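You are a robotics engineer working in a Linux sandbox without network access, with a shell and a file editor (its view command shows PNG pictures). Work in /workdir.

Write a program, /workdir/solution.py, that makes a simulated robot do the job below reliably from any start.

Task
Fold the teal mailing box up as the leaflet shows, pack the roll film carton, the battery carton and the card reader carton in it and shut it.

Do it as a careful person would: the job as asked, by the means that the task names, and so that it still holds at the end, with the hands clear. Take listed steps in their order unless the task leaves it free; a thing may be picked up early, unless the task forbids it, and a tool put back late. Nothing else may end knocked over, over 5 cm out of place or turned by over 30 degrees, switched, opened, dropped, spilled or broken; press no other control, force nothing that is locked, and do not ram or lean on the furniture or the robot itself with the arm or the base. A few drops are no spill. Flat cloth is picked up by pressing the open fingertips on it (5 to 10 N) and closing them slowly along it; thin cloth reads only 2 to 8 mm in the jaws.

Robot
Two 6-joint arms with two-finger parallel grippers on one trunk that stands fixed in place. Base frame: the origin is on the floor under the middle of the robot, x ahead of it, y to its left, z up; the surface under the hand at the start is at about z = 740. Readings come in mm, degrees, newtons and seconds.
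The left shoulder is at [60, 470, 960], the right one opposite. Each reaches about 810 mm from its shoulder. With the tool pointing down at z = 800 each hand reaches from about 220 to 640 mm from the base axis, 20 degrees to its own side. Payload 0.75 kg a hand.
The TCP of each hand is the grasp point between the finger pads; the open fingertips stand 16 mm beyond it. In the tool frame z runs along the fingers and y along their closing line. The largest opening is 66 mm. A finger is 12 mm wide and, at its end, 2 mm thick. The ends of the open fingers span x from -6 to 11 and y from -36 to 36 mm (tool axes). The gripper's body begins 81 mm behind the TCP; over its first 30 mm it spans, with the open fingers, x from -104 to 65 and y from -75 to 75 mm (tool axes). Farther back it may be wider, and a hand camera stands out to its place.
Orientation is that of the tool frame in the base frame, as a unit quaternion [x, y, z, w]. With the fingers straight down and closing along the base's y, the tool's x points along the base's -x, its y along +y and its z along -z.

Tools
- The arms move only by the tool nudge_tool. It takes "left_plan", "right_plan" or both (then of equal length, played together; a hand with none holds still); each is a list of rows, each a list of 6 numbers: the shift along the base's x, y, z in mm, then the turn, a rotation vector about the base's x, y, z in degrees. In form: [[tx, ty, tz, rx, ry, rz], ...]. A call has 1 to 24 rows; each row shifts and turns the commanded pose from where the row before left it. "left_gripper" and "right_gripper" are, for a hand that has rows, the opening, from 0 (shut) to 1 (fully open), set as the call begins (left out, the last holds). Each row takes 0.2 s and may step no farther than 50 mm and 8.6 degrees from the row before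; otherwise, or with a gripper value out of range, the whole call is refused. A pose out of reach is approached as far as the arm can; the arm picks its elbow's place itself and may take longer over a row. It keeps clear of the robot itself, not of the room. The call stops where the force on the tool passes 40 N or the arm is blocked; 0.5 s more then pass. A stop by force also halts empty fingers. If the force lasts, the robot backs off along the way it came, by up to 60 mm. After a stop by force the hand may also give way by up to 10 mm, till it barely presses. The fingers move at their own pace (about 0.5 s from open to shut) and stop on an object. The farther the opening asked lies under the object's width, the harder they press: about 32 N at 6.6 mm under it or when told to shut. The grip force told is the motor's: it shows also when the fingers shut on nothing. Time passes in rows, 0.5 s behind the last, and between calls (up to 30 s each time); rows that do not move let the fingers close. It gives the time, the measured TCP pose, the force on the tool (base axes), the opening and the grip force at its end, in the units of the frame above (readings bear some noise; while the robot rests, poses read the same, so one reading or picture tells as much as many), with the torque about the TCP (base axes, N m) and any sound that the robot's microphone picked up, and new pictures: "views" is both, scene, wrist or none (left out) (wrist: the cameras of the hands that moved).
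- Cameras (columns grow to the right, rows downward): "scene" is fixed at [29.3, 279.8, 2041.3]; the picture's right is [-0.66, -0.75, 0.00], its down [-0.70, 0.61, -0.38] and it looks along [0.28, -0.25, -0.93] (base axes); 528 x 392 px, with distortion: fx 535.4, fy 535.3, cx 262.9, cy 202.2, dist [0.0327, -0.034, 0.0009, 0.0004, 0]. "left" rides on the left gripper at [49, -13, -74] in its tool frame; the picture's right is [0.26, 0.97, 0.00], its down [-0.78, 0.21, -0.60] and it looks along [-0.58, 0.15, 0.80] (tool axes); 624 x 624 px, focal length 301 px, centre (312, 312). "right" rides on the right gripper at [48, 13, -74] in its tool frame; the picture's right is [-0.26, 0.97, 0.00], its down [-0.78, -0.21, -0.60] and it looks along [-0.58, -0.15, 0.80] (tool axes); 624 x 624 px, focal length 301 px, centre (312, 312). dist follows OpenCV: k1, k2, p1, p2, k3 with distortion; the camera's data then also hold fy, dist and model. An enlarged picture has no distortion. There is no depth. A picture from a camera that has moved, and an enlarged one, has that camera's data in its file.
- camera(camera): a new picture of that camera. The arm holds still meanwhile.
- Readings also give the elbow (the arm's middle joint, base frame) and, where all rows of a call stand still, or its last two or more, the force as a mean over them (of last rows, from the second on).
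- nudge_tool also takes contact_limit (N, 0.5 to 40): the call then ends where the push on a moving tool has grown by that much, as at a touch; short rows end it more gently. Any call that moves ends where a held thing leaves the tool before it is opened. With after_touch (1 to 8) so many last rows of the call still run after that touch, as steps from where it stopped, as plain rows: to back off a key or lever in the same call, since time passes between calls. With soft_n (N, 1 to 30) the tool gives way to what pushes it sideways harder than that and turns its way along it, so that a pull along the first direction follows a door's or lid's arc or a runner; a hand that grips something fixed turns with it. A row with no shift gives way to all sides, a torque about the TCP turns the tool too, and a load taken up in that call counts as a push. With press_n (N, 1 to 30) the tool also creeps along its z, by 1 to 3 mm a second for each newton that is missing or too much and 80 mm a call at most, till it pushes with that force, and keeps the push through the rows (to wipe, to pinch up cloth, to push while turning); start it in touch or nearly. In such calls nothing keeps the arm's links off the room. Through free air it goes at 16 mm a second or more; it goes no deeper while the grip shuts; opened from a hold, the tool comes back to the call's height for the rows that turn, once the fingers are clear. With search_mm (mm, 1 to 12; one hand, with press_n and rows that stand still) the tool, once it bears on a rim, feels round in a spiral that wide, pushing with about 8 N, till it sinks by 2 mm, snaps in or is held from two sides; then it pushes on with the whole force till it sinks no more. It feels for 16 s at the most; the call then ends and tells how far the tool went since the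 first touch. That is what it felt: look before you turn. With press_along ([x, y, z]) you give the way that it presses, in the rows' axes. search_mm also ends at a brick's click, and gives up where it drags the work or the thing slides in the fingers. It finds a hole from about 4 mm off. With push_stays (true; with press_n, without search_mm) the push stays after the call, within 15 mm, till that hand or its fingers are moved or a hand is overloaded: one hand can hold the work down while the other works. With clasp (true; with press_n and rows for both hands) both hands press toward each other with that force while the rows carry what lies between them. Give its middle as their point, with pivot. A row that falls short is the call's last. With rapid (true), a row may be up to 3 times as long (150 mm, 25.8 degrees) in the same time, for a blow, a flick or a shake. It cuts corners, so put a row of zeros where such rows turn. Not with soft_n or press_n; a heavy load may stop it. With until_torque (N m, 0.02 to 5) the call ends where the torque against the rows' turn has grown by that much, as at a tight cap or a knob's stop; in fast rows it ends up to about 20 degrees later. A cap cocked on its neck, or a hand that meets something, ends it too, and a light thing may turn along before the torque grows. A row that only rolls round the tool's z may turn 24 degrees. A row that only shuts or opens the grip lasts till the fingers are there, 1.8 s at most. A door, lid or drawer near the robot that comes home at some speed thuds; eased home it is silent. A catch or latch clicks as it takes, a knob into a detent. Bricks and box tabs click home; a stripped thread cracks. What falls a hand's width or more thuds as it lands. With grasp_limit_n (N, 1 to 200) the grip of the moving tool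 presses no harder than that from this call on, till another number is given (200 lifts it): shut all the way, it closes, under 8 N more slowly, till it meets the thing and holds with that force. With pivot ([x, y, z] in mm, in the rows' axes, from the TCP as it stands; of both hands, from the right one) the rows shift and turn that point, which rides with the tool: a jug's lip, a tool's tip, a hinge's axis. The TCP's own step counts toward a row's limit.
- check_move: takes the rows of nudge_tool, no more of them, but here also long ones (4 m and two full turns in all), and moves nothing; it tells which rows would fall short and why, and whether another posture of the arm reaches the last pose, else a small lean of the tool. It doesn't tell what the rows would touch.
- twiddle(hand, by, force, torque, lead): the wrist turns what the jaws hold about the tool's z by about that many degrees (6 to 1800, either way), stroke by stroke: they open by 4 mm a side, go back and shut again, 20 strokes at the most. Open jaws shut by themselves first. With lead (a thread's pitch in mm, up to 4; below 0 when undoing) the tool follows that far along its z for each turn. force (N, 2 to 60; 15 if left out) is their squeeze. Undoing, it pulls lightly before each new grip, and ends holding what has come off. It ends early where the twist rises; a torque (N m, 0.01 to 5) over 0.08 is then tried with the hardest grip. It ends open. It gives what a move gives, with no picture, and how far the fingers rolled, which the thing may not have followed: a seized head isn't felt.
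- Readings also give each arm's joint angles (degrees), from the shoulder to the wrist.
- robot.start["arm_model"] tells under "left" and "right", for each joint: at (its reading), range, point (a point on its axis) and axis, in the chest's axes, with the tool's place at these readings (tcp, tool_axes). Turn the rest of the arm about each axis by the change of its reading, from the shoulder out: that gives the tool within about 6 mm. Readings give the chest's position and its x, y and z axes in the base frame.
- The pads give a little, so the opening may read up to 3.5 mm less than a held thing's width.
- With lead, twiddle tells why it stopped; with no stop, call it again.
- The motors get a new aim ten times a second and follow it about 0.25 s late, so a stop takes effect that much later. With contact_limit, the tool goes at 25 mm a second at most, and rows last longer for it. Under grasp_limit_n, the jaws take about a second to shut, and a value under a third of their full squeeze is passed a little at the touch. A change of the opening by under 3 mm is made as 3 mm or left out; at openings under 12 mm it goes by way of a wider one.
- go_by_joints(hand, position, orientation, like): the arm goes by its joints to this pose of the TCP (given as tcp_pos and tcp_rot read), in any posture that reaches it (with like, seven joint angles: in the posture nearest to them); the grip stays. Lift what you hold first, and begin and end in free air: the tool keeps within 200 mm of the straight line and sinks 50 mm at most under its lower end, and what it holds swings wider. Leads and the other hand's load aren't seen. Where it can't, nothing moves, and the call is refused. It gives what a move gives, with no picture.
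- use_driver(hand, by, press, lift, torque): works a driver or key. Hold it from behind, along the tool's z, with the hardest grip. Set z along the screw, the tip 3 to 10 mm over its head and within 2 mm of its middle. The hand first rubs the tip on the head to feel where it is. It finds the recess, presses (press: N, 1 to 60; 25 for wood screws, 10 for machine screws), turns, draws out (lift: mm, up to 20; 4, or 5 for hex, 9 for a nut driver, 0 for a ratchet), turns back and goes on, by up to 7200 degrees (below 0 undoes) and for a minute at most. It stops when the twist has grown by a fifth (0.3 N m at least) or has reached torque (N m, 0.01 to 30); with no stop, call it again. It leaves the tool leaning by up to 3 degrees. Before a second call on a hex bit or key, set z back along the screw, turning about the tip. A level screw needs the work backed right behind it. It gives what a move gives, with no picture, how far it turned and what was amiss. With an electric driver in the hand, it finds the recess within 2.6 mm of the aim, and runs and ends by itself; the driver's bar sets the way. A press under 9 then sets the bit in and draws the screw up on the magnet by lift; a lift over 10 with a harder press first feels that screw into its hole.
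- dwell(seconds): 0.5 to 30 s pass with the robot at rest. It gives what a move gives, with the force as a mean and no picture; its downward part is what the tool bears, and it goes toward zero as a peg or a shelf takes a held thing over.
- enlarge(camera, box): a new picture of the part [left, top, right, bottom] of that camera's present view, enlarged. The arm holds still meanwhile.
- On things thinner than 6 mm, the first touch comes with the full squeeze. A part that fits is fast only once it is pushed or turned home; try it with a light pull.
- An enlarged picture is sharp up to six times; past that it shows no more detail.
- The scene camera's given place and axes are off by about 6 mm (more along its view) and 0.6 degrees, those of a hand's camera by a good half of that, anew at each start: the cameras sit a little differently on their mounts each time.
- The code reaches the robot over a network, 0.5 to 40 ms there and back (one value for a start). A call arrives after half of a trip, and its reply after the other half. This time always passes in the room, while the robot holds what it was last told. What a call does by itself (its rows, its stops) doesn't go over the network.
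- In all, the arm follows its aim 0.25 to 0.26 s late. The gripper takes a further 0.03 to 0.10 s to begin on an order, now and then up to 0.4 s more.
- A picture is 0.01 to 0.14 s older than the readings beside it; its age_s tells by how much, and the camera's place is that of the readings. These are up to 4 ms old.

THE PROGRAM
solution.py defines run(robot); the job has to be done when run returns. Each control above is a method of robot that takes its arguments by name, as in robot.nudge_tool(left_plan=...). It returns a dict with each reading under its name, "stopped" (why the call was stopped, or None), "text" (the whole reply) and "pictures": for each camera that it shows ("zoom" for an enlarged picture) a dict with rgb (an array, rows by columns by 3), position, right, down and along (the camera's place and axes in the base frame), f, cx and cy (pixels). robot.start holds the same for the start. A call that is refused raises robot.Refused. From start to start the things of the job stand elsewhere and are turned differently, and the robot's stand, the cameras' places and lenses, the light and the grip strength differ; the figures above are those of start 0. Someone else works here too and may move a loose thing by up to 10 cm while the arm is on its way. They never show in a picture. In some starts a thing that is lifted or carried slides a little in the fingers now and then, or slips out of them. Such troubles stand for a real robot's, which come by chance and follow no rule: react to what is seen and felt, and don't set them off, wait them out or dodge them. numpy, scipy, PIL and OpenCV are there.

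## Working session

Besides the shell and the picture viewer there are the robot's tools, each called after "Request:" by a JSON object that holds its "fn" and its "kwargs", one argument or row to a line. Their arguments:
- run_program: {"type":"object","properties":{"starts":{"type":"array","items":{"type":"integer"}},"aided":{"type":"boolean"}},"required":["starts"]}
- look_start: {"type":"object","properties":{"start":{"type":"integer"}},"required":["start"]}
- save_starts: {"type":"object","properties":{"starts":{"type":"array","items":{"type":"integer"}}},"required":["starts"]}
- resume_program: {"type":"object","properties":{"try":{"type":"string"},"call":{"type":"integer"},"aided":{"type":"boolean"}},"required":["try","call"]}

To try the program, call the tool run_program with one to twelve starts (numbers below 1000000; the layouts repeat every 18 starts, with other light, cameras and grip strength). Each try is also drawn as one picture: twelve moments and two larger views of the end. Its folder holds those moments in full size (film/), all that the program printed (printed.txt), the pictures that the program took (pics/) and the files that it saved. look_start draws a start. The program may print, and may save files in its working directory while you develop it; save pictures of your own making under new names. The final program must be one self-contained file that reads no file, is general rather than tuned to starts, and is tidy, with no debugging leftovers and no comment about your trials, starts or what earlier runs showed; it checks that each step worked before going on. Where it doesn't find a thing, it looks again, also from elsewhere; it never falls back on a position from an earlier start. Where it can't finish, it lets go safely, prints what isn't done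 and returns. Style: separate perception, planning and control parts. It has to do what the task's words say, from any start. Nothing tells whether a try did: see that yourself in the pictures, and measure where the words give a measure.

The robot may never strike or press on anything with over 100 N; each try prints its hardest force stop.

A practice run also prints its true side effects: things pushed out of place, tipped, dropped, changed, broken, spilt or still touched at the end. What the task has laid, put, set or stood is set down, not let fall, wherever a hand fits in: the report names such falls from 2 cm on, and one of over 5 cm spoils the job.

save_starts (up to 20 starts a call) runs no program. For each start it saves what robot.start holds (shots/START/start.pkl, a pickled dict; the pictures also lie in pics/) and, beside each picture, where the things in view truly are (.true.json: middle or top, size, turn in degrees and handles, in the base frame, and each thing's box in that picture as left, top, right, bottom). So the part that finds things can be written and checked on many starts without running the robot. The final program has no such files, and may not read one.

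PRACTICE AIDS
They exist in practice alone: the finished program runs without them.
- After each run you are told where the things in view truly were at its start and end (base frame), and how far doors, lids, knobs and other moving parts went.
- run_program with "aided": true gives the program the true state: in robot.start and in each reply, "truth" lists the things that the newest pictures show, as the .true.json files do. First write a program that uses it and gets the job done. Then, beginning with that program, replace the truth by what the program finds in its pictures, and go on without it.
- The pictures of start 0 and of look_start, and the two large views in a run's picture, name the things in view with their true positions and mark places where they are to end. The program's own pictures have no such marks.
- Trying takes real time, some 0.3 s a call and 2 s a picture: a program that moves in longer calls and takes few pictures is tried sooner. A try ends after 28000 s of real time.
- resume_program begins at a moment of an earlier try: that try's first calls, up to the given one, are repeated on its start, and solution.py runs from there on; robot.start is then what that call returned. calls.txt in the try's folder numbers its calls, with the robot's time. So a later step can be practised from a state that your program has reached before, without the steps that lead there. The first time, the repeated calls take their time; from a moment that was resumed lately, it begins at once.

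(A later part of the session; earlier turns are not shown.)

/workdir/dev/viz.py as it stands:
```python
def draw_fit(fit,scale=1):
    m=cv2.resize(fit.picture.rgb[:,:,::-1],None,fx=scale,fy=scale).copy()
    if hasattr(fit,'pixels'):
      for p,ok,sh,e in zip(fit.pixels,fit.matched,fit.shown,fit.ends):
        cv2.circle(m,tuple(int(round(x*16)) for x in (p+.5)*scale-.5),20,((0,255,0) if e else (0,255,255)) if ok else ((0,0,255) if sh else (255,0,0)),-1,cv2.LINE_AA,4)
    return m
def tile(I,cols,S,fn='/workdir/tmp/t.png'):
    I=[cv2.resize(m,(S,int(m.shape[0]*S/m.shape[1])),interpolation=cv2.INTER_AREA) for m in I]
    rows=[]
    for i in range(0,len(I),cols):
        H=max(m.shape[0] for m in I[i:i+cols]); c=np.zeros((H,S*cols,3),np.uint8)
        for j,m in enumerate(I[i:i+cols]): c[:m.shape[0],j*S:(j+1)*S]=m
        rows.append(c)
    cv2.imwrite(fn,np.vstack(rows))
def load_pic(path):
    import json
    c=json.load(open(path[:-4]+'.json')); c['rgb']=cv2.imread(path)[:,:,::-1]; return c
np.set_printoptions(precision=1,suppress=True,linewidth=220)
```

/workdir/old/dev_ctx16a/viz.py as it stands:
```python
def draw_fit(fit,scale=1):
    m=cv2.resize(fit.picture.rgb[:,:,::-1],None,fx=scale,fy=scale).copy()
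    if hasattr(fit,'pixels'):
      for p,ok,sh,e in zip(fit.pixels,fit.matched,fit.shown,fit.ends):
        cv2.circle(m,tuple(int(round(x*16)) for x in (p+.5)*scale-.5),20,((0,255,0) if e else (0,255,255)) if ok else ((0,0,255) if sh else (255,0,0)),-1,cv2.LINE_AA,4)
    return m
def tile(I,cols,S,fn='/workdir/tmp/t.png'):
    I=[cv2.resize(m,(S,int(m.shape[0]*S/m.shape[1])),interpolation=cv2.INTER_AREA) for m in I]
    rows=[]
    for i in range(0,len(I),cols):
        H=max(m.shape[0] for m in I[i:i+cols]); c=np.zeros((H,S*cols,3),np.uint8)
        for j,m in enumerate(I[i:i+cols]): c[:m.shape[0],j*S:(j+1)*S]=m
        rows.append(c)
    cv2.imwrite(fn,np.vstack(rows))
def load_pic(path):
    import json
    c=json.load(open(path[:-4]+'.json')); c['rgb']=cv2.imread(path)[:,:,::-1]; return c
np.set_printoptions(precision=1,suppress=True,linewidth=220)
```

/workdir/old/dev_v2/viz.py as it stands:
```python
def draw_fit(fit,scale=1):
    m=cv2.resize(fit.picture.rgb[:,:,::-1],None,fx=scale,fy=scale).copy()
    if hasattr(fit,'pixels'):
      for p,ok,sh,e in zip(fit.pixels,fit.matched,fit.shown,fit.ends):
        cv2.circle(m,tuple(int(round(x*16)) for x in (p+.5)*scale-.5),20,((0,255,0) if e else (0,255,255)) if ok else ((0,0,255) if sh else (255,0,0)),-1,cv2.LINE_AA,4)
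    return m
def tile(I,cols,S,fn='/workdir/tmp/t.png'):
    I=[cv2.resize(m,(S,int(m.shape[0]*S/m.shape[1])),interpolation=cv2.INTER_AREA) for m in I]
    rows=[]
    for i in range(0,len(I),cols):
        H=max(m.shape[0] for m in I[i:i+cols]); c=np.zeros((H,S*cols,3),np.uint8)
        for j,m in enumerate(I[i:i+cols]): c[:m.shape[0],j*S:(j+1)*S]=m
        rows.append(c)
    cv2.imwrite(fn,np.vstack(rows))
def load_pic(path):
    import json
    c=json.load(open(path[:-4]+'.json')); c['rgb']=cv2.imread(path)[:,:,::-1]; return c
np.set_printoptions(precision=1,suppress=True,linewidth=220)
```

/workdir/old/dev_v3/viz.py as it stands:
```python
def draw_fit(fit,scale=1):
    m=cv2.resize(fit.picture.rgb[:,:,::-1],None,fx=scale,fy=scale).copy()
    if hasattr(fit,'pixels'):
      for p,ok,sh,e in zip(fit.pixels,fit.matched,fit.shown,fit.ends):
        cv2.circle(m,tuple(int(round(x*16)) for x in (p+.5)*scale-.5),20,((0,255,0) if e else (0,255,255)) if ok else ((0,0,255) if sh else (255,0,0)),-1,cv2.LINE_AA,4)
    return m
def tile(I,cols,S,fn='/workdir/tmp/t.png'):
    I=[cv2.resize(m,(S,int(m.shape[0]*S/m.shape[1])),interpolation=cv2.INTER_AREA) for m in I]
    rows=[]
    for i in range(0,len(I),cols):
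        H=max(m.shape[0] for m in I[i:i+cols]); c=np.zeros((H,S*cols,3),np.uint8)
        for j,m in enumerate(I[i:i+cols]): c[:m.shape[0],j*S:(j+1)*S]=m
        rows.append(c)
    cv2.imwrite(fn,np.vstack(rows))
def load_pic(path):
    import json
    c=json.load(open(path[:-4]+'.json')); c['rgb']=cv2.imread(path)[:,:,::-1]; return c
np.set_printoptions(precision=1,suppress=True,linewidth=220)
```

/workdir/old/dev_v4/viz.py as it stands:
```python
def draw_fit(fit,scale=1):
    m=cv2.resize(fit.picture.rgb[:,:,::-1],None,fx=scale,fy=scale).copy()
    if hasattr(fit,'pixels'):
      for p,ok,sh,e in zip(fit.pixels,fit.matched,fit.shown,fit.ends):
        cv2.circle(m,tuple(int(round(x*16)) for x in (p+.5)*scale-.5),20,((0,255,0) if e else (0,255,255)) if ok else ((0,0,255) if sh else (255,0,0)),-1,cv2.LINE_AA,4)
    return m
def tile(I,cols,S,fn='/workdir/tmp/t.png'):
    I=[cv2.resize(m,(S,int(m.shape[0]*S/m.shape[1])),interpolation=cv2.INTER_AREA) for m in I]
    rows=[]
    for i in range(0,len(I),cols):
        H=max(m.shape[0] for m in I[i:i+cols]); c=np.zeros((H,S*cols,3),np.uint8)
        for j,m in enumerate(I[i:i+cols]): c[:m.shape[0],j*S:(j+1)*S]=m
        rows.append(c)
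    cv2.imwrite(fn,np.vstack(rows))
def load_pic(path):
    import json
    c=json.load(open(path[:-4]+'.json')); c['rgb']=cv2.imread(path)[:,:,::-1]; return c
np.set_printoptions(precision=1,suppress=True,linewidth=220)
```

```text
Not done: lifting the left wing, folding the left wing, lifting the lid flap, folding the lid flap, squaring the right back ear, squaring the left back ear, raising the back wall, standing the back wall, packing the roll film carton, packing the battery carton, packing the card reader carton, shutting the lid, pressing the front wall home, pressing the lid

start 78: the program ran to its end; ended at 1374 s after 636 calls; force stops 3, the hardest at 40 N; side effects: none; picture: runs/083_start78/film.png
truly, at the start (base frame, mm): teal mailing box middle [329.0, 103.0, 741.0], turned -32.0 degrees; roll film carton middle [537.0, -225.0, 762.0], turned 85.0 degrees; teal mailing box inside top [330.0, 105.0, 743.0], turned -32.0 degrees; battery carton middle [453.0, -209.0, 759.0], turned 76.0 degrees; card reader carton middle [368.0, -201.0, 758.0], turned 84.0 degrees; mail order work board middle [453.0, -212.0, 744.0], turned 81.0 degrees; teal mailing box back wall middle [382.0, 187.0, 741.0], turned to -0.0 degrees (shut 90.0, open 0.0); teal mailing box front wall middle [277.0, 20.0, 741.0], turned to -0.0 degrees (shut 90.0, open 0.0); teal mailing box right side middle [425.0, 43.0, 741.0], turned to -0.0 degrees (shut 90.0, open 0.0); teal mailing box left side middle [234.0, 164.0, 741.0], turned to -0.0 degrees (shut 90.0, open 0.0); teal mailing box wall top middle [261.0, -5.0, 741.0], turned to -0.0 degrees (shut 90.0, open 0.0); teal mailing box right back ear middle [477.0, 126.0, 741.0], turned to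 0.0 degrees (shut 90.0, open 0.0); white plug middle [450.0, -330.0, 745.0], turned -90.0 degrees; teal mailing box left back ear middle [286.0, 246.0, 741.0], turned to 0.0 degrees (shut 90.0, open 0.0); teal mailing box right front ear middle [373.0, -39.0, 741.0], turned to -0.0 degrees (shut 90.0, open 0.0); teal mailing box left front ear middle [182.0, 81.0, 741.0], turned to -0.0 degrees (shut 90.0, open 0.0)
truly, at the end (base frame, mm): teal mailing box middle [334.0, 36.0, 741.0], turned 1.0 degrees; teal mailing box inside top [334.0, 38.0, 743.0], turned 1.0 degrees; yellow plug middle [439.0, -401.0, 747.0], turned -90.0 degrees; blue plug middle [449.0, 610.0, 746.0], turned -90.0 degrees; red plug middle [449.0, 650.0, 746.0], turned -90.0 degrees; green plug middle [447.0, -364.0, 746.0], turned -90.0 degrees; white plug middle [450.0, -330.0, 745.0], turned -90.0 degrees; blue lead middle [620.0, 610.0, 743.0]; yellow lead middle [620.0, -400.0, 743.0]; red lead middle [620.0, 650.0, 743.0]; mail order work board middle [453.0, -212.0, 744.0], turned 81.0 degrees; green lead middle [620.0, -365.0, 743.0]; teal mailing box back wall middle [333.0, 108.0, 768.0], turned to 88.6 degrees (shut 90.0, open 0.0); teal mailing box left back ear middle [276.0, 104.0, 768.0], turned to 89.5 degrees (shut 90.0, open 0.0)
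truly, parts that move: teal mailing box back wall turns from 90 (shut) to 0 (open) degrees: -0 at the start, -1.2 to 90.5 on the way, 88.6 at the end; teal mailing box front wall turns from 90 (shut) to 0 (open) degrees: -0 at the start, -0.2 to 90.9 on the way, 89.5 at the end; teal mailing box right side turns from 90 (shut) to 0 (open) degrees: -0 at the start, -0 to 140 on the way, 89.4 at the end; teal mailing box left side turns from 90 (shut) to 0 (open) degrees: -0 at the start, -0 to 141.9 on the way, 89.4 at the end; teal mailing box wall top turns from 90 (shut) to 0 (open) degrees: -0 at the start, -0 to 90.4 on the way, 89 at the end; teal mailing box right back ear turns from 90 (shut) to 0 (open) degrees: 0 at the start, -9.6 to 149.4 on the way, 89.6 at the end; teal mailing box left back ear turns from 90 (shut) to 0 (open) degrees: 0 at the start, -13.1 to 172 on the way, 89.5 at the end; teal mailing box right front ear turns from 90 (shut) to 0 (open) degrees: -0 at the start, -9.6 to 143.8 on the way, 89.6 at the end
While lifting the right side wall: a move was cut short: stopped in row 16 (left hand): the force on the tool passed its limit at 40 N (the readings are from after the stop); the commanded pose is now the measured one
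While lifting the left side wall: a move was cut short: stopped in row 15 (left hand): the force on the tool passed its limit at 40 N (the readings are from after the stop); the commanded pose is now the measured one
While lifting the right wing: the edge has slipped out of the fingers
While lifting the left wing: the edge has slipped out of the fingers
While squaring the right back ear: a move was cut short: stopped in row 14 (right hand): the force on the tool passed its limit at 40 N (the readings are from after the stop); the commanded pose is now the measured one
The box is folded, packed and shut.

start 79: the program ran to its end; ended at 1343 s after 611 calls; force stops 1, the hardest at 40 N; side effects: none; picture: runs/083_start79/film.png
truly, at the start (base frame, mm): teal mailing box middle [304.0, 108.0, 741.0], turned -18.0 degrees; roll film carton middle [335.0, -228.0, 762.0], turned -100.0 degrees; teal mailing box inside top [304.0, 110.0, 743.0], turned -18.0 degrees; battery carton middle [417.0, -251.0, 759.0], turned -109.0 degrees; card reader carton middle [501.0, -266.0, 758.0], turned -101.0 degrees; teal mailing box right side middle [411.0, 74.0, 741.0], turned to -0.0 degrees (shut 90.0, open 0.0); teal mailing box back wall middle [334.0, 202.0, 741.0], turned to -0.0 degrees (shut 90.0, open 0.0); teal mailing box front wall middle [274.0, 15.0, 741.0], turned to -0.0 degrees (shut 90.0, open 0.0); teal mailing box right back ear middle [441.0, 167.0, 741.0], turned to 0.0 degrees (shut 90.0, open 0.0); teal mailing box right front ear middle [381.0, -19.0, 741.0], turned to -0.0 degrees (shut 90.0, open 0.0); teal mailing box wall top middle [264.0, -14.0, 741.0], turned to -0.0 degrees (shut 90.0, open 0.0); teal mailing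 box left side middle [196.0, 143.0, 741.0], turned to -0.0 degrees (shut 90.0, open 0.0); mail order work board middle [418.0, -248.0, 744.0], turned -104.0 degrees; teal mailing box inner wall middle [255.0, -42.0, 741.0], turned to -0.0 degrees (shut 90.0, open 0.0); teal mailing box left back ear middle [226.0, 236.0, 741.0], turned to 0.0 degrees (shut 90.0, open 0.0); teal mailing box left front ear middle [166.0, 50.0, 741.0], turned to -0.0 degrees (shut 90.0, open 0.0)
truly, at the end (base frame, mm): teal mailing box middle [339.0, 33.0, 741.0], turned -5.0 degrees; teal mailing box inside top [339.0, 35.0, 743.0], turned -5.0 degrees; blue plug middle [449.0, 560.0, 746.0], turned -90.0 degrees; red plug middle [449.0, 600.0, 746.0], turned -90.0 degrees; yellow plug middle [439.0, -451.0, 747.0], turned -90.0 degrees; green plug middle [447.0, -414.0, 746.0], turned -90.0 degrees; white plug middle [450.0, -380.0, 745.0], turned -90.0 degrees; mail order work board middle [418.0, -248.0, 744.0], turned -104.0 degrees; blue lead middle [620.0, 560.0, 743.0]; yellow lead middle [620.0, -450.0, 743.0]; red lead middle [620.0, 600.0, 743.0]; green lead middle [620.0, -415.0, 743.0]; white lead middle [620.0, -380.0, 743.0]
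truly, parts that move: teal mailing box right side turns from 90 (shut) to 0 (open) degrees: -0 at the start, -0 to 139.5 on the way, 89.5 at the end; teal mailing box back wall turns from 90 (shut) to 0 (open) degrees: -0 at the start, -1.6 to 90.6 on the way, 87.7 at the end; teal mailing box front wall turns from 90 (shut) to 0 (open) degrees: -0 at the start, -0.2 to 90.9 on the way, 89.5 at the end; teal mailing box right back ear turns from 90 (shut) to 0 (open) degrees: 0 at the start, -8.4 to 172 on the way, 90.1 at the end; teal mailing box right front ear turns from 90 (shut) to 0 (open) degrees: -0 at the start, -8.5 to 145.4 on the way, 89.6 at the end; teal mailing box wall top turns from 90 (shut) to 0 (open) degrees: -0 at the start, -0 to 90.1 on the way, 89.3 at the end; teal mailing box left side turns from 90 (shut) to 0 (open) degrees: -0 at the start, -0 to 140.6 on the way, 89.5 at the end; teal mailing box inner wall turns from 90 (shut) to 0 (open) degrees: -0 at the start, -0.1 to 120.4 on the way, 90.4 at the end
While lifting the right side wall: a move was cut short: stopped in row 16 (left hand): the force on the tool passed its limit at 40 N (the readings are from after the stop); the commanded pose is now the measured one
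While lifting the right wing: the edge has slipped out of the fingers
The box is folded, packed and shut.

start 80: the program ran to its end; ended at 1658 s after 659 calls; force stops 0; side effects: none; picture: runs/083_start80/film.png
truly, at the start (base frame, mm): teal mailing box middle [382.0, 172.0, 741.0], turned -18.0 degrees; roll film carton middle [508.0, -153.0, 762.0], turned 81.0 degrees; teal mailing box inside top [383.0, 173.0, 743.0], turned -18.0 degrees; battery carton middle [425.0, -132.0, 759.0], turned 72.0 degrees; card reader carton middle [341.0, -118.0, 758.0], turned 80.0 degrees; mail order work board middle [425.0, -135.0, 744.0], turned 77.0 degrees; white plug middle [500.0, -280.0, 745.0], turned -90.0 degrees; teal mailing box left side middle [275.0, 207.0, 741.0], turned to -0.0 degrees (shut 90.0, open 0.0); green plug middle [497.0, -314.0, 746.0], turned -90.0 degrees; teal mailing box left front ear middle [245.0, 114.0, 741.0], turned to -0.0 degrees (shut 90.0, open 0.0); teal mailing box front wall middle [352.0, 78.0, 741.0], turned to -0.0 degrees (shut 90.0, open 0.0); yellow plug middle [489.0, -351.0, 747.0], turned -90.0 degrees; teal mailing box wall top middle [342.0, 50.0, 741.0], turned to -0.0 degrees (shut 90.0, open 0.0); teal mailing box left back ear middle [306.0, 300.0, 741.0], turned to 0.0 degrees (shut 90.0, open 0.0); teal mailing box back wall middle [413.0, 265.0, 741.0], turned to -0.0 degrees (shut 90.0, open 0.0); teal mailing box inner wall middle [333.0, 22.0, 741.0], turned to -0.0 degrees (shut 90.0, open 0.0)
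truly, at the end (base frame, mm): teal mailing box middle [345.0, 37.0, 741.0], turned -6.0 degrees; blue plug middle [500.0, 660.0, 746.0], turned -90.0 degrees; red plug middle [500.0, 700.0, 746.0], turned -90.0 degrees; teal mailing box left back ear middle [295.0, 111.0, 768.0], turned to 89.5 degrees (shut 90.0, open 0.0); teal mailing box back wall middle [353.0, 109.0, 768.0], turned to 87.7 degrees (shut 90.0, open 0.0)
truly, parts that move: teal mailing box left side turns from 90 (shut) to 0 (open) degrees: -0 at the start, -0 to 142.1 on the way, 89.5 at the end; teal mailing box left front ear turns from 90 (shut) to 0 (open) degrees: -0 at the start, -13.8 to 142.1 on the way, 89.6 at the end; teal mailing box front wall turns from 90 (shut) to 0 (open) degrees: -0 at the start, -0.2 to 91.2 on the way, 89.5 at the end; teal mailing box wall top turns from 90 (shut) to 0 (open) degrees: -0 at the start, -0.4 to 89.5 on the way, 88.6 at the end; teal mailing box left back ear turns from 90 (shut) to 0 (open) degrees: 0 at the start, -13.8 to 172 on the way, 89.5 at the end; teal mailing box back wall turns from 90 (shut) to 0 (open) degrees: -0 at the start, -1.3 to 90.5 on the way, 87.7 at the end; teal mailing box inner wall turns from 90 (shut) to 0 (open) degrees: -0 at the start, -0 to 120.8 on the way, 90.9 at the end; teal mailing box left lid wing turns from 90 (shut) to 0 (open) degrees: 0 at the start, 0 to 172 on the way, 90.9 at the end
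While lifting the left side wall: the edge has slipped out of the fingers
While lifting the right wing: the edge has slipped out of the fingers
The box is folded, packed and shut.

start 81: the program ran to its end; ended at 1137 s after 518 calls; force stops 0; side effects: none; picture: runs/083_start81/film.png
truly, at the start (base frame, mm): teal mailing box middle [394.0, 89.0, 741.0], turned -24.0 degrees; roll film carton middle [463.0, -272.0, 762.0], turned 89.0 degrees; teal mailing box inside top [395.0, 90.0, 743.0], turned -24.0 degrees; battery carton middle [378.0, -262.0, 759.0], turned 80.0 degrees; card reader carton middle [293.0, -260.0, 758.0], turned 88.0 degrees; teal mailing box left side middle [290.0, 135.0, 741.0], turned to -0.0 degrees (shut 90.0, open 0.0); teal mailing box front wall middle [354.0, -1.0, 741.0], turned to -0.0 degrees (shut 90.0, open 0.0); teal mailing box left front ear middle [251.0, 45.0, 741.0], turned to -0.0 degrees (shut 90.0, open 0.0); teal mailing box wall top middle [342.0, -29.0, 741.0], turned to -0.0 degrees (shut 90.0, open 0.0); mail order work board middle [378.0, -265.0, 744.0], turned 85.0 degrees; teal mailing box inner wall middle [330.0, -55.0, 741.0], turned to -0.0 degrees (shut 90.0, open 0.0); teal mailing box back wall middle [434.0, 178.0, 741.0], turned to -0.0 degrees (shut 90.0, open 0.0); teal mailing box left back ear middle [330.0, 224.0, 741.0], turned to 0.0 degrees (shut 90.0, open 0.0); teal mailing box right side middle [497.0, 43.0, 741.0], turned to -0.0 degrees (shut 90.0, open 0.0); white plug middle [500.0, -380.0, 745.0], turned -90.0 degrees; teal mailing box right front ear middle [457.0, -47.0, 741.0], turned to -0.0 degrees (shut 90.0, open 0.0)
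truly, at the end (base frame, mm): teal mailing box middle [335.0, 35.0, 741.0], turned -5.0 degrees; teal mailing box inside top [335.0, 36.0, 743.0], turned -5.0 degrees; yellow plug middle [489.0, -451.0, 747.0], turned -90.0 degrees; green plug middle [497.0, -414.0, 746.0], turned -90.0 degrees; blue plug middle [500.0, 560.0, 746.0], turned -90.0 degrees; white plug middle [500.0, -380.0, 745.0], turned -90.0 degrees; mail order work board middle [378.0, -265.0, 744.0], turned 85.0 degrees; red plug middle [500.0, 600.0, 746.0], turned -90.0 degrees; teal mailing box left back ear middle [283.0, 108.0, 768.0], turned to 89.5 degrees (shut 90.0, open 0.0); teal mailing box back wall middle [341.0, 107.0, 768.0], turned to 88.2 degrees (shut 90.0, open 0.0); yellow lead middle [670.0, -450.0, 743.0]
truly, parts that move: teal mailing box left side turns from 90 (shut) to 0 (open) degrees: -0 at the start, -0 to 141.9 on the way, 89.3 at the end; teal mailing box front wall turns from 90 (shut) to 0 (open) degrees: -0 at the start, -0.2 to 90.9 on the way, 89.5 at the end; teal mailing box left front ear turns from 90 (shut) to 0 (open) degrees: -0 at the start, -13.2 to 144.2 on the way, 89.6 at the end; teal mailing box wall top turns from 90 (shut) to 0 (open) degrees: -0 at the start, -0 to 89.4 on the way, 89.1 at the end; teal mailing box inner wall turns from 90 (shut) to 0 (open) degrees: -0 at the start, -0.3 to 124.5 on the way, 91.1 at the end; teal mailing box back wall turns from 90 (shut) to 0 (open) degrees: -0 at the start, -1.4 to 90.5 on the way, 88.2 at the end; teal mailing box left back ear turns from 90 (shut) to 0 (open) degrees: 0 at the start, -13.2 to 172 on the way, 89.5 at the end; teal mailing box right side turns from 90 (shut) to 0 (open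) degrees: -0 at the start, -0 to 139.8 on the way, 89.3 at the end
The box is folded, packed and shut.

start 82: the program ran to its end; ended at 1125 s after 510 calls; force stops 0; side effects: none; picture: runs/083_start82/film.png
truly, at the start (base frame, mm): teal mailing box middle [398.0, 139.0, 741.0], turned 28.0 degrees; roll film carton middle [391.0, -219.0, 762.0], turned -65.0 degrees; teal mailing box inside top [397.0, 140.0, 743.0], turned 28.0 degrees; battery carton middle [471.0, -191.0, 759.0], turned -74.0 degrees; card reader carton middle [549.0, -156.0, 758.0], turned -66.0 degrees; mail order work board middle [470.0, -188.0, 744.0], turned -69.0 degrees; teal mailing box left side middle [298.0, 85.0, 741.0], turned to -0.0 degrees (shut 90.0, open 0.0); teal mailing box left back ear middle [252.0, 171.0, 741.0], turned to 0.0 degrees (shut 90.0, open 0.0); white plug middle [550.0, -330.0, 745.0], turned -90.0 degrees; teal mailing box left front ear middle [344.0, -1.0, 741.0], turned to -0.0 degrees (shut 90.0, open 0.0); green plug middle [547.0, -364.0, 746.0], turned -90.0 degrees; teal mailing box back wall middle [351.0, 225.0, 741.0], turned to -0.0 degrees (shut 90.0, open 0.0); teal mailing box inner wall middle [472.0, 0.0, 741.0], turned to -0.0 degrees (shut 90.0, open 0.0); yellow plug middle [539.0, -401.0, 747.0], turned -90.0 degrees; teal mailing box left lid wing middle [216.0, 262.0, 741.0], turned to 0.0 degrees (shut 90.0, open 0.0); teal mailing box front wall middle [444.0, 52.0, 741.0], turned to -0.0 degrees (shut 90.0, open 0.0)
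truly, at the end (base frame, mm): teal mailing box middle [329.0, 34.0, 741.0], turned 0.0 degrees; teal mailing box inside top [329.0, 36.0, 743.0], turned 0.0 degrees; yellow plug middle [539.0, -401.0, 747.0], turned -90.0 degrees; green plug middle [547.0, -364.0, 746.0], turned -90.0 degrees; blue plug middle [550.0, 610.0, 746.0], turned -90.0 degrees; white plug middle [550.0, -330.0, 745.0], turned -90.0 degrees; red plug middle [550.0, 650.0, 746.0], turned -90.0 degrees; mail order work board middle [470.0, -188.0, 744.0], turned -69.0 degrees; teal mailing box back wall middle [329.0, 107.0, 768.0], turned to 87.7 degrees (shut 90.0, open 0.0); teal mailing box left back ear middle [271.0, 103.0, 768.0], turned to 89.5 degrees (shut 90.0, open 0.0)
truly, parts that move: teal mailing box left side turns from 90 (shut) to 0 (open) degrees: -0 at the start, -0 to 143.1 on the way, 89.4 at the end; teal mailing box left back ear turns from 90 (shut) to 0 (open) degrees: 0 at the start, -16 to 172 on the way, 89.5 at the end; teal mailing box left front ear turns from 90 (shut) to 0 (open) degrees: -0 at the start, -16.1 to 145.8 on the way, 89.6 at the end; teal mailing box back wall turns from 90 (shut) to 0 (open) degrees: -0 at the start, -1.6 to 90.6 on the way, 87.7 at the end; teal mailing box inner wall turns from 90 (shut) to 0 (open) degrees: -0 at the start, -0.2 to 121.8 on the way, 90.2 at the end; teal mailing box left lid wing turns from 90 (shut) to 0 (open) degrees: 0 at the start, 0 to 172 on the way, 91.3 at the end; teal mailing box front wall turns from 90 (shut) to 0 (open) degrees: -0 at the start, -0.3 to 92.5 on the way, 89.5 at the end; teal mailing box lid flap turns from 90 (shut) to 0 (open) degrees: 0 at the start, 0 to 113.5 on the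 way, 85.7 at the end
The box is folded, packed and shut.

start 83: the program ran to its end; ended at 1228 s after 559 calls; force stops 1, the hardest at 40 N; side effects: none; picture: runs/083_start83/film.png
truly, at the start (base frame, mm): teal mailing box middle [389.0, 128.0, 741.0], turned 2.0 degrees; roll film carton middle [577.0, -126.0, 762.0], turned 112.0 degrees; teal mailing box inside top [389.0, 130.0, 743.0], turned 2.0 degrees; battery carton middle [495.0, -150.0, 759.0], turned 103.0 degrees; card reader carton middle [416.0, -181.0, 758.0], turned 111.0 degrees; teal mailing box left side middle [276.0, 125.0, 741.0], turned to -0.0 degrees (shut 90.0, open 0.0); mail order work board middle [496.0, -153.0, 744.0], turned 108.0 degrees; teal mailing box left back ear middle [273.0, 222.0, 741.0], turned to 0.0 degrees (shut 90.0, open 0.0); teal mailing box back wall middle [386.0, 226.0, 741.0], turned to -0.0 degrees (shut 90.0, open 0.0); teal mailing box left front ear middle [279.0, 27.0, 741.0], turned to -0.0 degrees (shut 90.0, open 0.0); teal mailing box front wall middle [392.0, 30.0, 741.0], turned to -0.0 degrees (shut 90.0, open 0.0); teal mailing box inner wall middle [394.0, -29.0, 741.0], turned to -0.0 degrees (shut 90.0, open 0.0); teal mailing box wall top middle [393.0, 0.0, 741.0], turned to -0.0 degrees (shut 90.0, open 0.0); teal mailing box right side middle [502.0, 132.0, 741.0], turned to -0.0 degrees (shut 90.0, open 0.0); white plug middle [550.0, -280.0, 745.0], turned -90.0 degrees; green plug middle [547.0, -314.0, 746.0], turned -90.0 degrees
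truly, at the end (base frame, mm): teal mailing box middle [339.0, 26.0, 741.0], turned -5.0 degrees; teal mailing box inside top [339.0, 28.0, 743.0], turned -5.0 degrees; yellow plug middle [539.0, -351.0, 747.0], turned -90.0 degrees; blue plug middle [549.0, 660.0, 746.0], turned -90.0 degrees; green plug middle [547.0, -314.0, 746.0], turned -90.0 degrees; white plug middle [550.0, -280.0, 745.0], turned -90.0 degrees; red plug middle [549.0, 700.0, 746.0], turned -90.0 degrees; teal mailing box left back ear middle [288.0, 100.0, 768.0], turned to 89.5 degrees (shut 90.0, open 0.0); teal mailing box back wall middle [345.0, 99.0, 768.0], turned to 87.7 degrees (shut 90.0, open 0.0)
truly, parts that move: teal mailing box left side turns from 90 (shut) to 0 (open) degrees: -0 at the start, -0 to 142.5 on the way, 89.6 at the end; teal mailing box left back ear turns from 90 (shut) to 0 (open) degrees: 0 at the start, -14.7 to 172 on the way, 89.5 at the end; teal mailing box back wall turns from 90 (shut) to 0 (open) degrees: -0 at the start, -1.4 to 90.5 on the way, 87.7 at the end; teal mailing box left front ear turns from 90 (shut) to 0 (open) degrees: -0 at the start, -14.7 to 141.3 on the way, 89.6 at the end; teal mailing box front wall turns from 90 (shut) to 0 (open) degrees: -0 at the start, -0.2 to 90.8 on the way, 89.5 at the end; teal mailing box inner wall turns from 90 (shut) to 0 (open) degrees: -0 at the start, -0.1 to 121.1 on the way, 91.5 at the end; teal mailing box wall top turns from 90 (shut) to 0 (open) degrees: -0 at the start, -0 to 89 on the way, 87.7 at the end; teal mailing box right side turns from 90 (shut) to 0 (open) degrees: -0 at the start, -0 to 139.2 on the way, 89.6 at the end
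While lifting the right side wall: a move was cut short: stopped in row 17 (left hand): the force on the tool passed its limit at 40 N (the readings are from after the stop); the commanded pose is now the measured one
While lifting the left side wall: the edge has slipped out of the fingers
The box is folded, packed and shut.
```

```bash
cd /workdir && md5sum solution.py old/final_v4.py && cat tmp/chk.py
```

```text
139fae65c52511c19296426399cba1aa  solution.py
139fae65c52511c19296426399cba1aa  old/final_v4.py
import sys,glob,re
import cv2,numpy as np
exec(open('dev/viz.py').read())
run=sys.argv[1]; A=[];B=[]
for d in sorted(glob.glob(f'runs/{run}_start*'),key=lambda d:int(d.split('start')[1])):
    P=sorted(glob.glob(d+'/pics/*.png'),key=lambda p:int(re.search(r'/(\d+)_',p.split('pics')[1]).group(1)))
    for L,kind in((A,('right','left')),(B,('zoom',))):
        m=cv2.imread([p for p in P if p[:-4].split('_')[-1] in kind][-1]); cv2.putText(m,d.split('start')[1],(8,40),0,1.3,(0,0,255),3); L.append(m[:430] if L is A else m)
tile(A,4,400,'tmp/t.png'); tile(B,4,400,'tmp/t2.png')
```

```bash
cd /workdir && wc -l dev/*.py solution.py && ls -d *083* runs/*083* 2>/dev/null | head -20; ls
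```

```text
   103 dev/a_geo.py
    70 dev/b_kin.py
   105 dev/c_model.py
   216 dev/d_see.py
   132 dev/e_find.py
   126 dev/f_carton.py
   182 dev/g_eyes.py
   802 dev/h_plan.py
   213 dev/i_rig.py
   128 dev/j_hands.py
   495 dev/k_job.py
     9 dev/off.py
    18 dev/viz.py
    86 dev/z_dev.py
  2572 solution.py
  5257 total
runs/083_start72
runs/083_start73
runs/083_start74
runs/083_start75
runs/083_start76
runs/083_start77
runs/083_start78
runs/083_start79
runs/083_start80
runs/083_start81
runs/083_start82
runs/083_start83
__pycache__
cl.sh
dev
dry.py
final.sh
lev.sh
lg.sh
mk.sh
old
pics
runs
shots
solution.py
start0
tile.py
tmp
```

```bash
cd /workdir && python3 tmp/chk.py 083 && ls runs/083_start77 runs/083_start77/pics | head -150; cat runs/083_start77/printed.txt
```

```text
runs/083_start77:
calls.txt
film
film.png
pics
printed.txt
solution.py

runs/083_start77/pics:
000_left.json
000_left.png
000_right.json
000_right.png
000_scene.json
000_scene.png
003_scene.json
003_scene.png
004_zoom.json
004_zoom.png
005_left.json
005_left.png
006_left.json
006_left.png
008_left.json
008_left.png
009_left.json
009_left.png
011_left.json
011_left.png
012_left.json
012_left.png
015_right.json
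015_right.png
017_right.json
017_right.png
018_right.json
018_right.png
020_right.json
020_right.png
021_right.json
021_right.png
023_right.json
023_right.png
024_right.json
024_right.png
027_zoom.json
027_zoom.png
032_zoom.json
032_zoom.png
041_zoom.json
041_zoom.png
044_zoom.json
044_zoom.png
055_zoom.json
055_zoom.png
057_zoom.json
057_zoom.png
069_zoom.json
069_zoom.png
074_zoom.json
074_zoom.png
083_zoom.json
083_zoom.png
087_zoom.json
087_zoom.png
096_zoom.json
096_zoom.png
101_zoom.json
101_zoom.png
110_zoom.json
110_zoom.png
115_zoom.json
115_zoom.png
124_zoom.json
124_zoom.png
127_zoom.json
127_zoom.png
137_zoom.json
137_zoom.png
142_zoom.json
142_zoom.png
152_zoom.json
152_zoom.png
154_zoom.json
154_zoom.png
164_zoom.json
164_zoom.png
167_zoom.json
167_zoom.png
176_zoom.json
176_zoom.png
179_zoom.json
179_zoom.png
188_zoom.json
188_zoom.png
193_zoom.json
193_zoom.png
202_zoom.json
202_zoom.png
205_zoom.json
205_zoom.png
213_zoom.json
213_zoom.png
217_zoom.json
217_zoom.png
228_zoom.json
228_zoom.png
230_zoom.json
230_zoom.png
241_zoom.json
241_zoom.png
243_zoom.json
243_zoom.png
252_zoom.json
252_zoom.png
257_zoom.json
257_zoom.png
262_zoom.json
262_zoom.png
264_zoom.json
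264_zoom.png
274_zoom.json
274_zoom.png
276_zoom.json
276_zoom.png
287_zoom.json
287_zoom.png
290_zoom.json
290_zoom.png
349_zoom.json
349_zoom.png
351_zoom.json
351_zoom.png
358_zoom.json
358_zoom.png
360_zoom.json
360_zoom.png
369_zoom.json
369_zoom.png
371_zoom.json
371_zoom.png
381_zoom.json
381_zoom.png
384_zoom.json
384_zoom.png
392_zoom.json
392_zoom.png
394_zoom.json
394_zoom.png
401_zoom.json
While lifting the right side wall: the edge has slipped out of the fingers
While lifting the right wing: the edge has slipped out of the fingers
While lifting the left wing: the edge has slipped out of the fingers
While lifting the left wing: the edge has slipped out of the fingers
While lifting the left wing: the edge has slipped out of the fingers
While lifting the left wing: the edge has slipped out of the fingers
While lifting the left wing: the edge has slipped out of the fingers
While lifting the left wing: the edge has slipped out of the fingers
While lifting the left wing: the edge has slipped out of the fingers
While lifting the left wing: the edge has slipped out of the fingers
Not done: lifting the left wing, folding the left wing, lifting the lid flap, folding the lid flap, squaring the right back ear, squaring the left back ear, raising the back wall, standing the back wall, packing the roll film carton, packing the battery carton, packing the card reader carton, shutting the lid, pressing the front wall home, pressing the lid
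```

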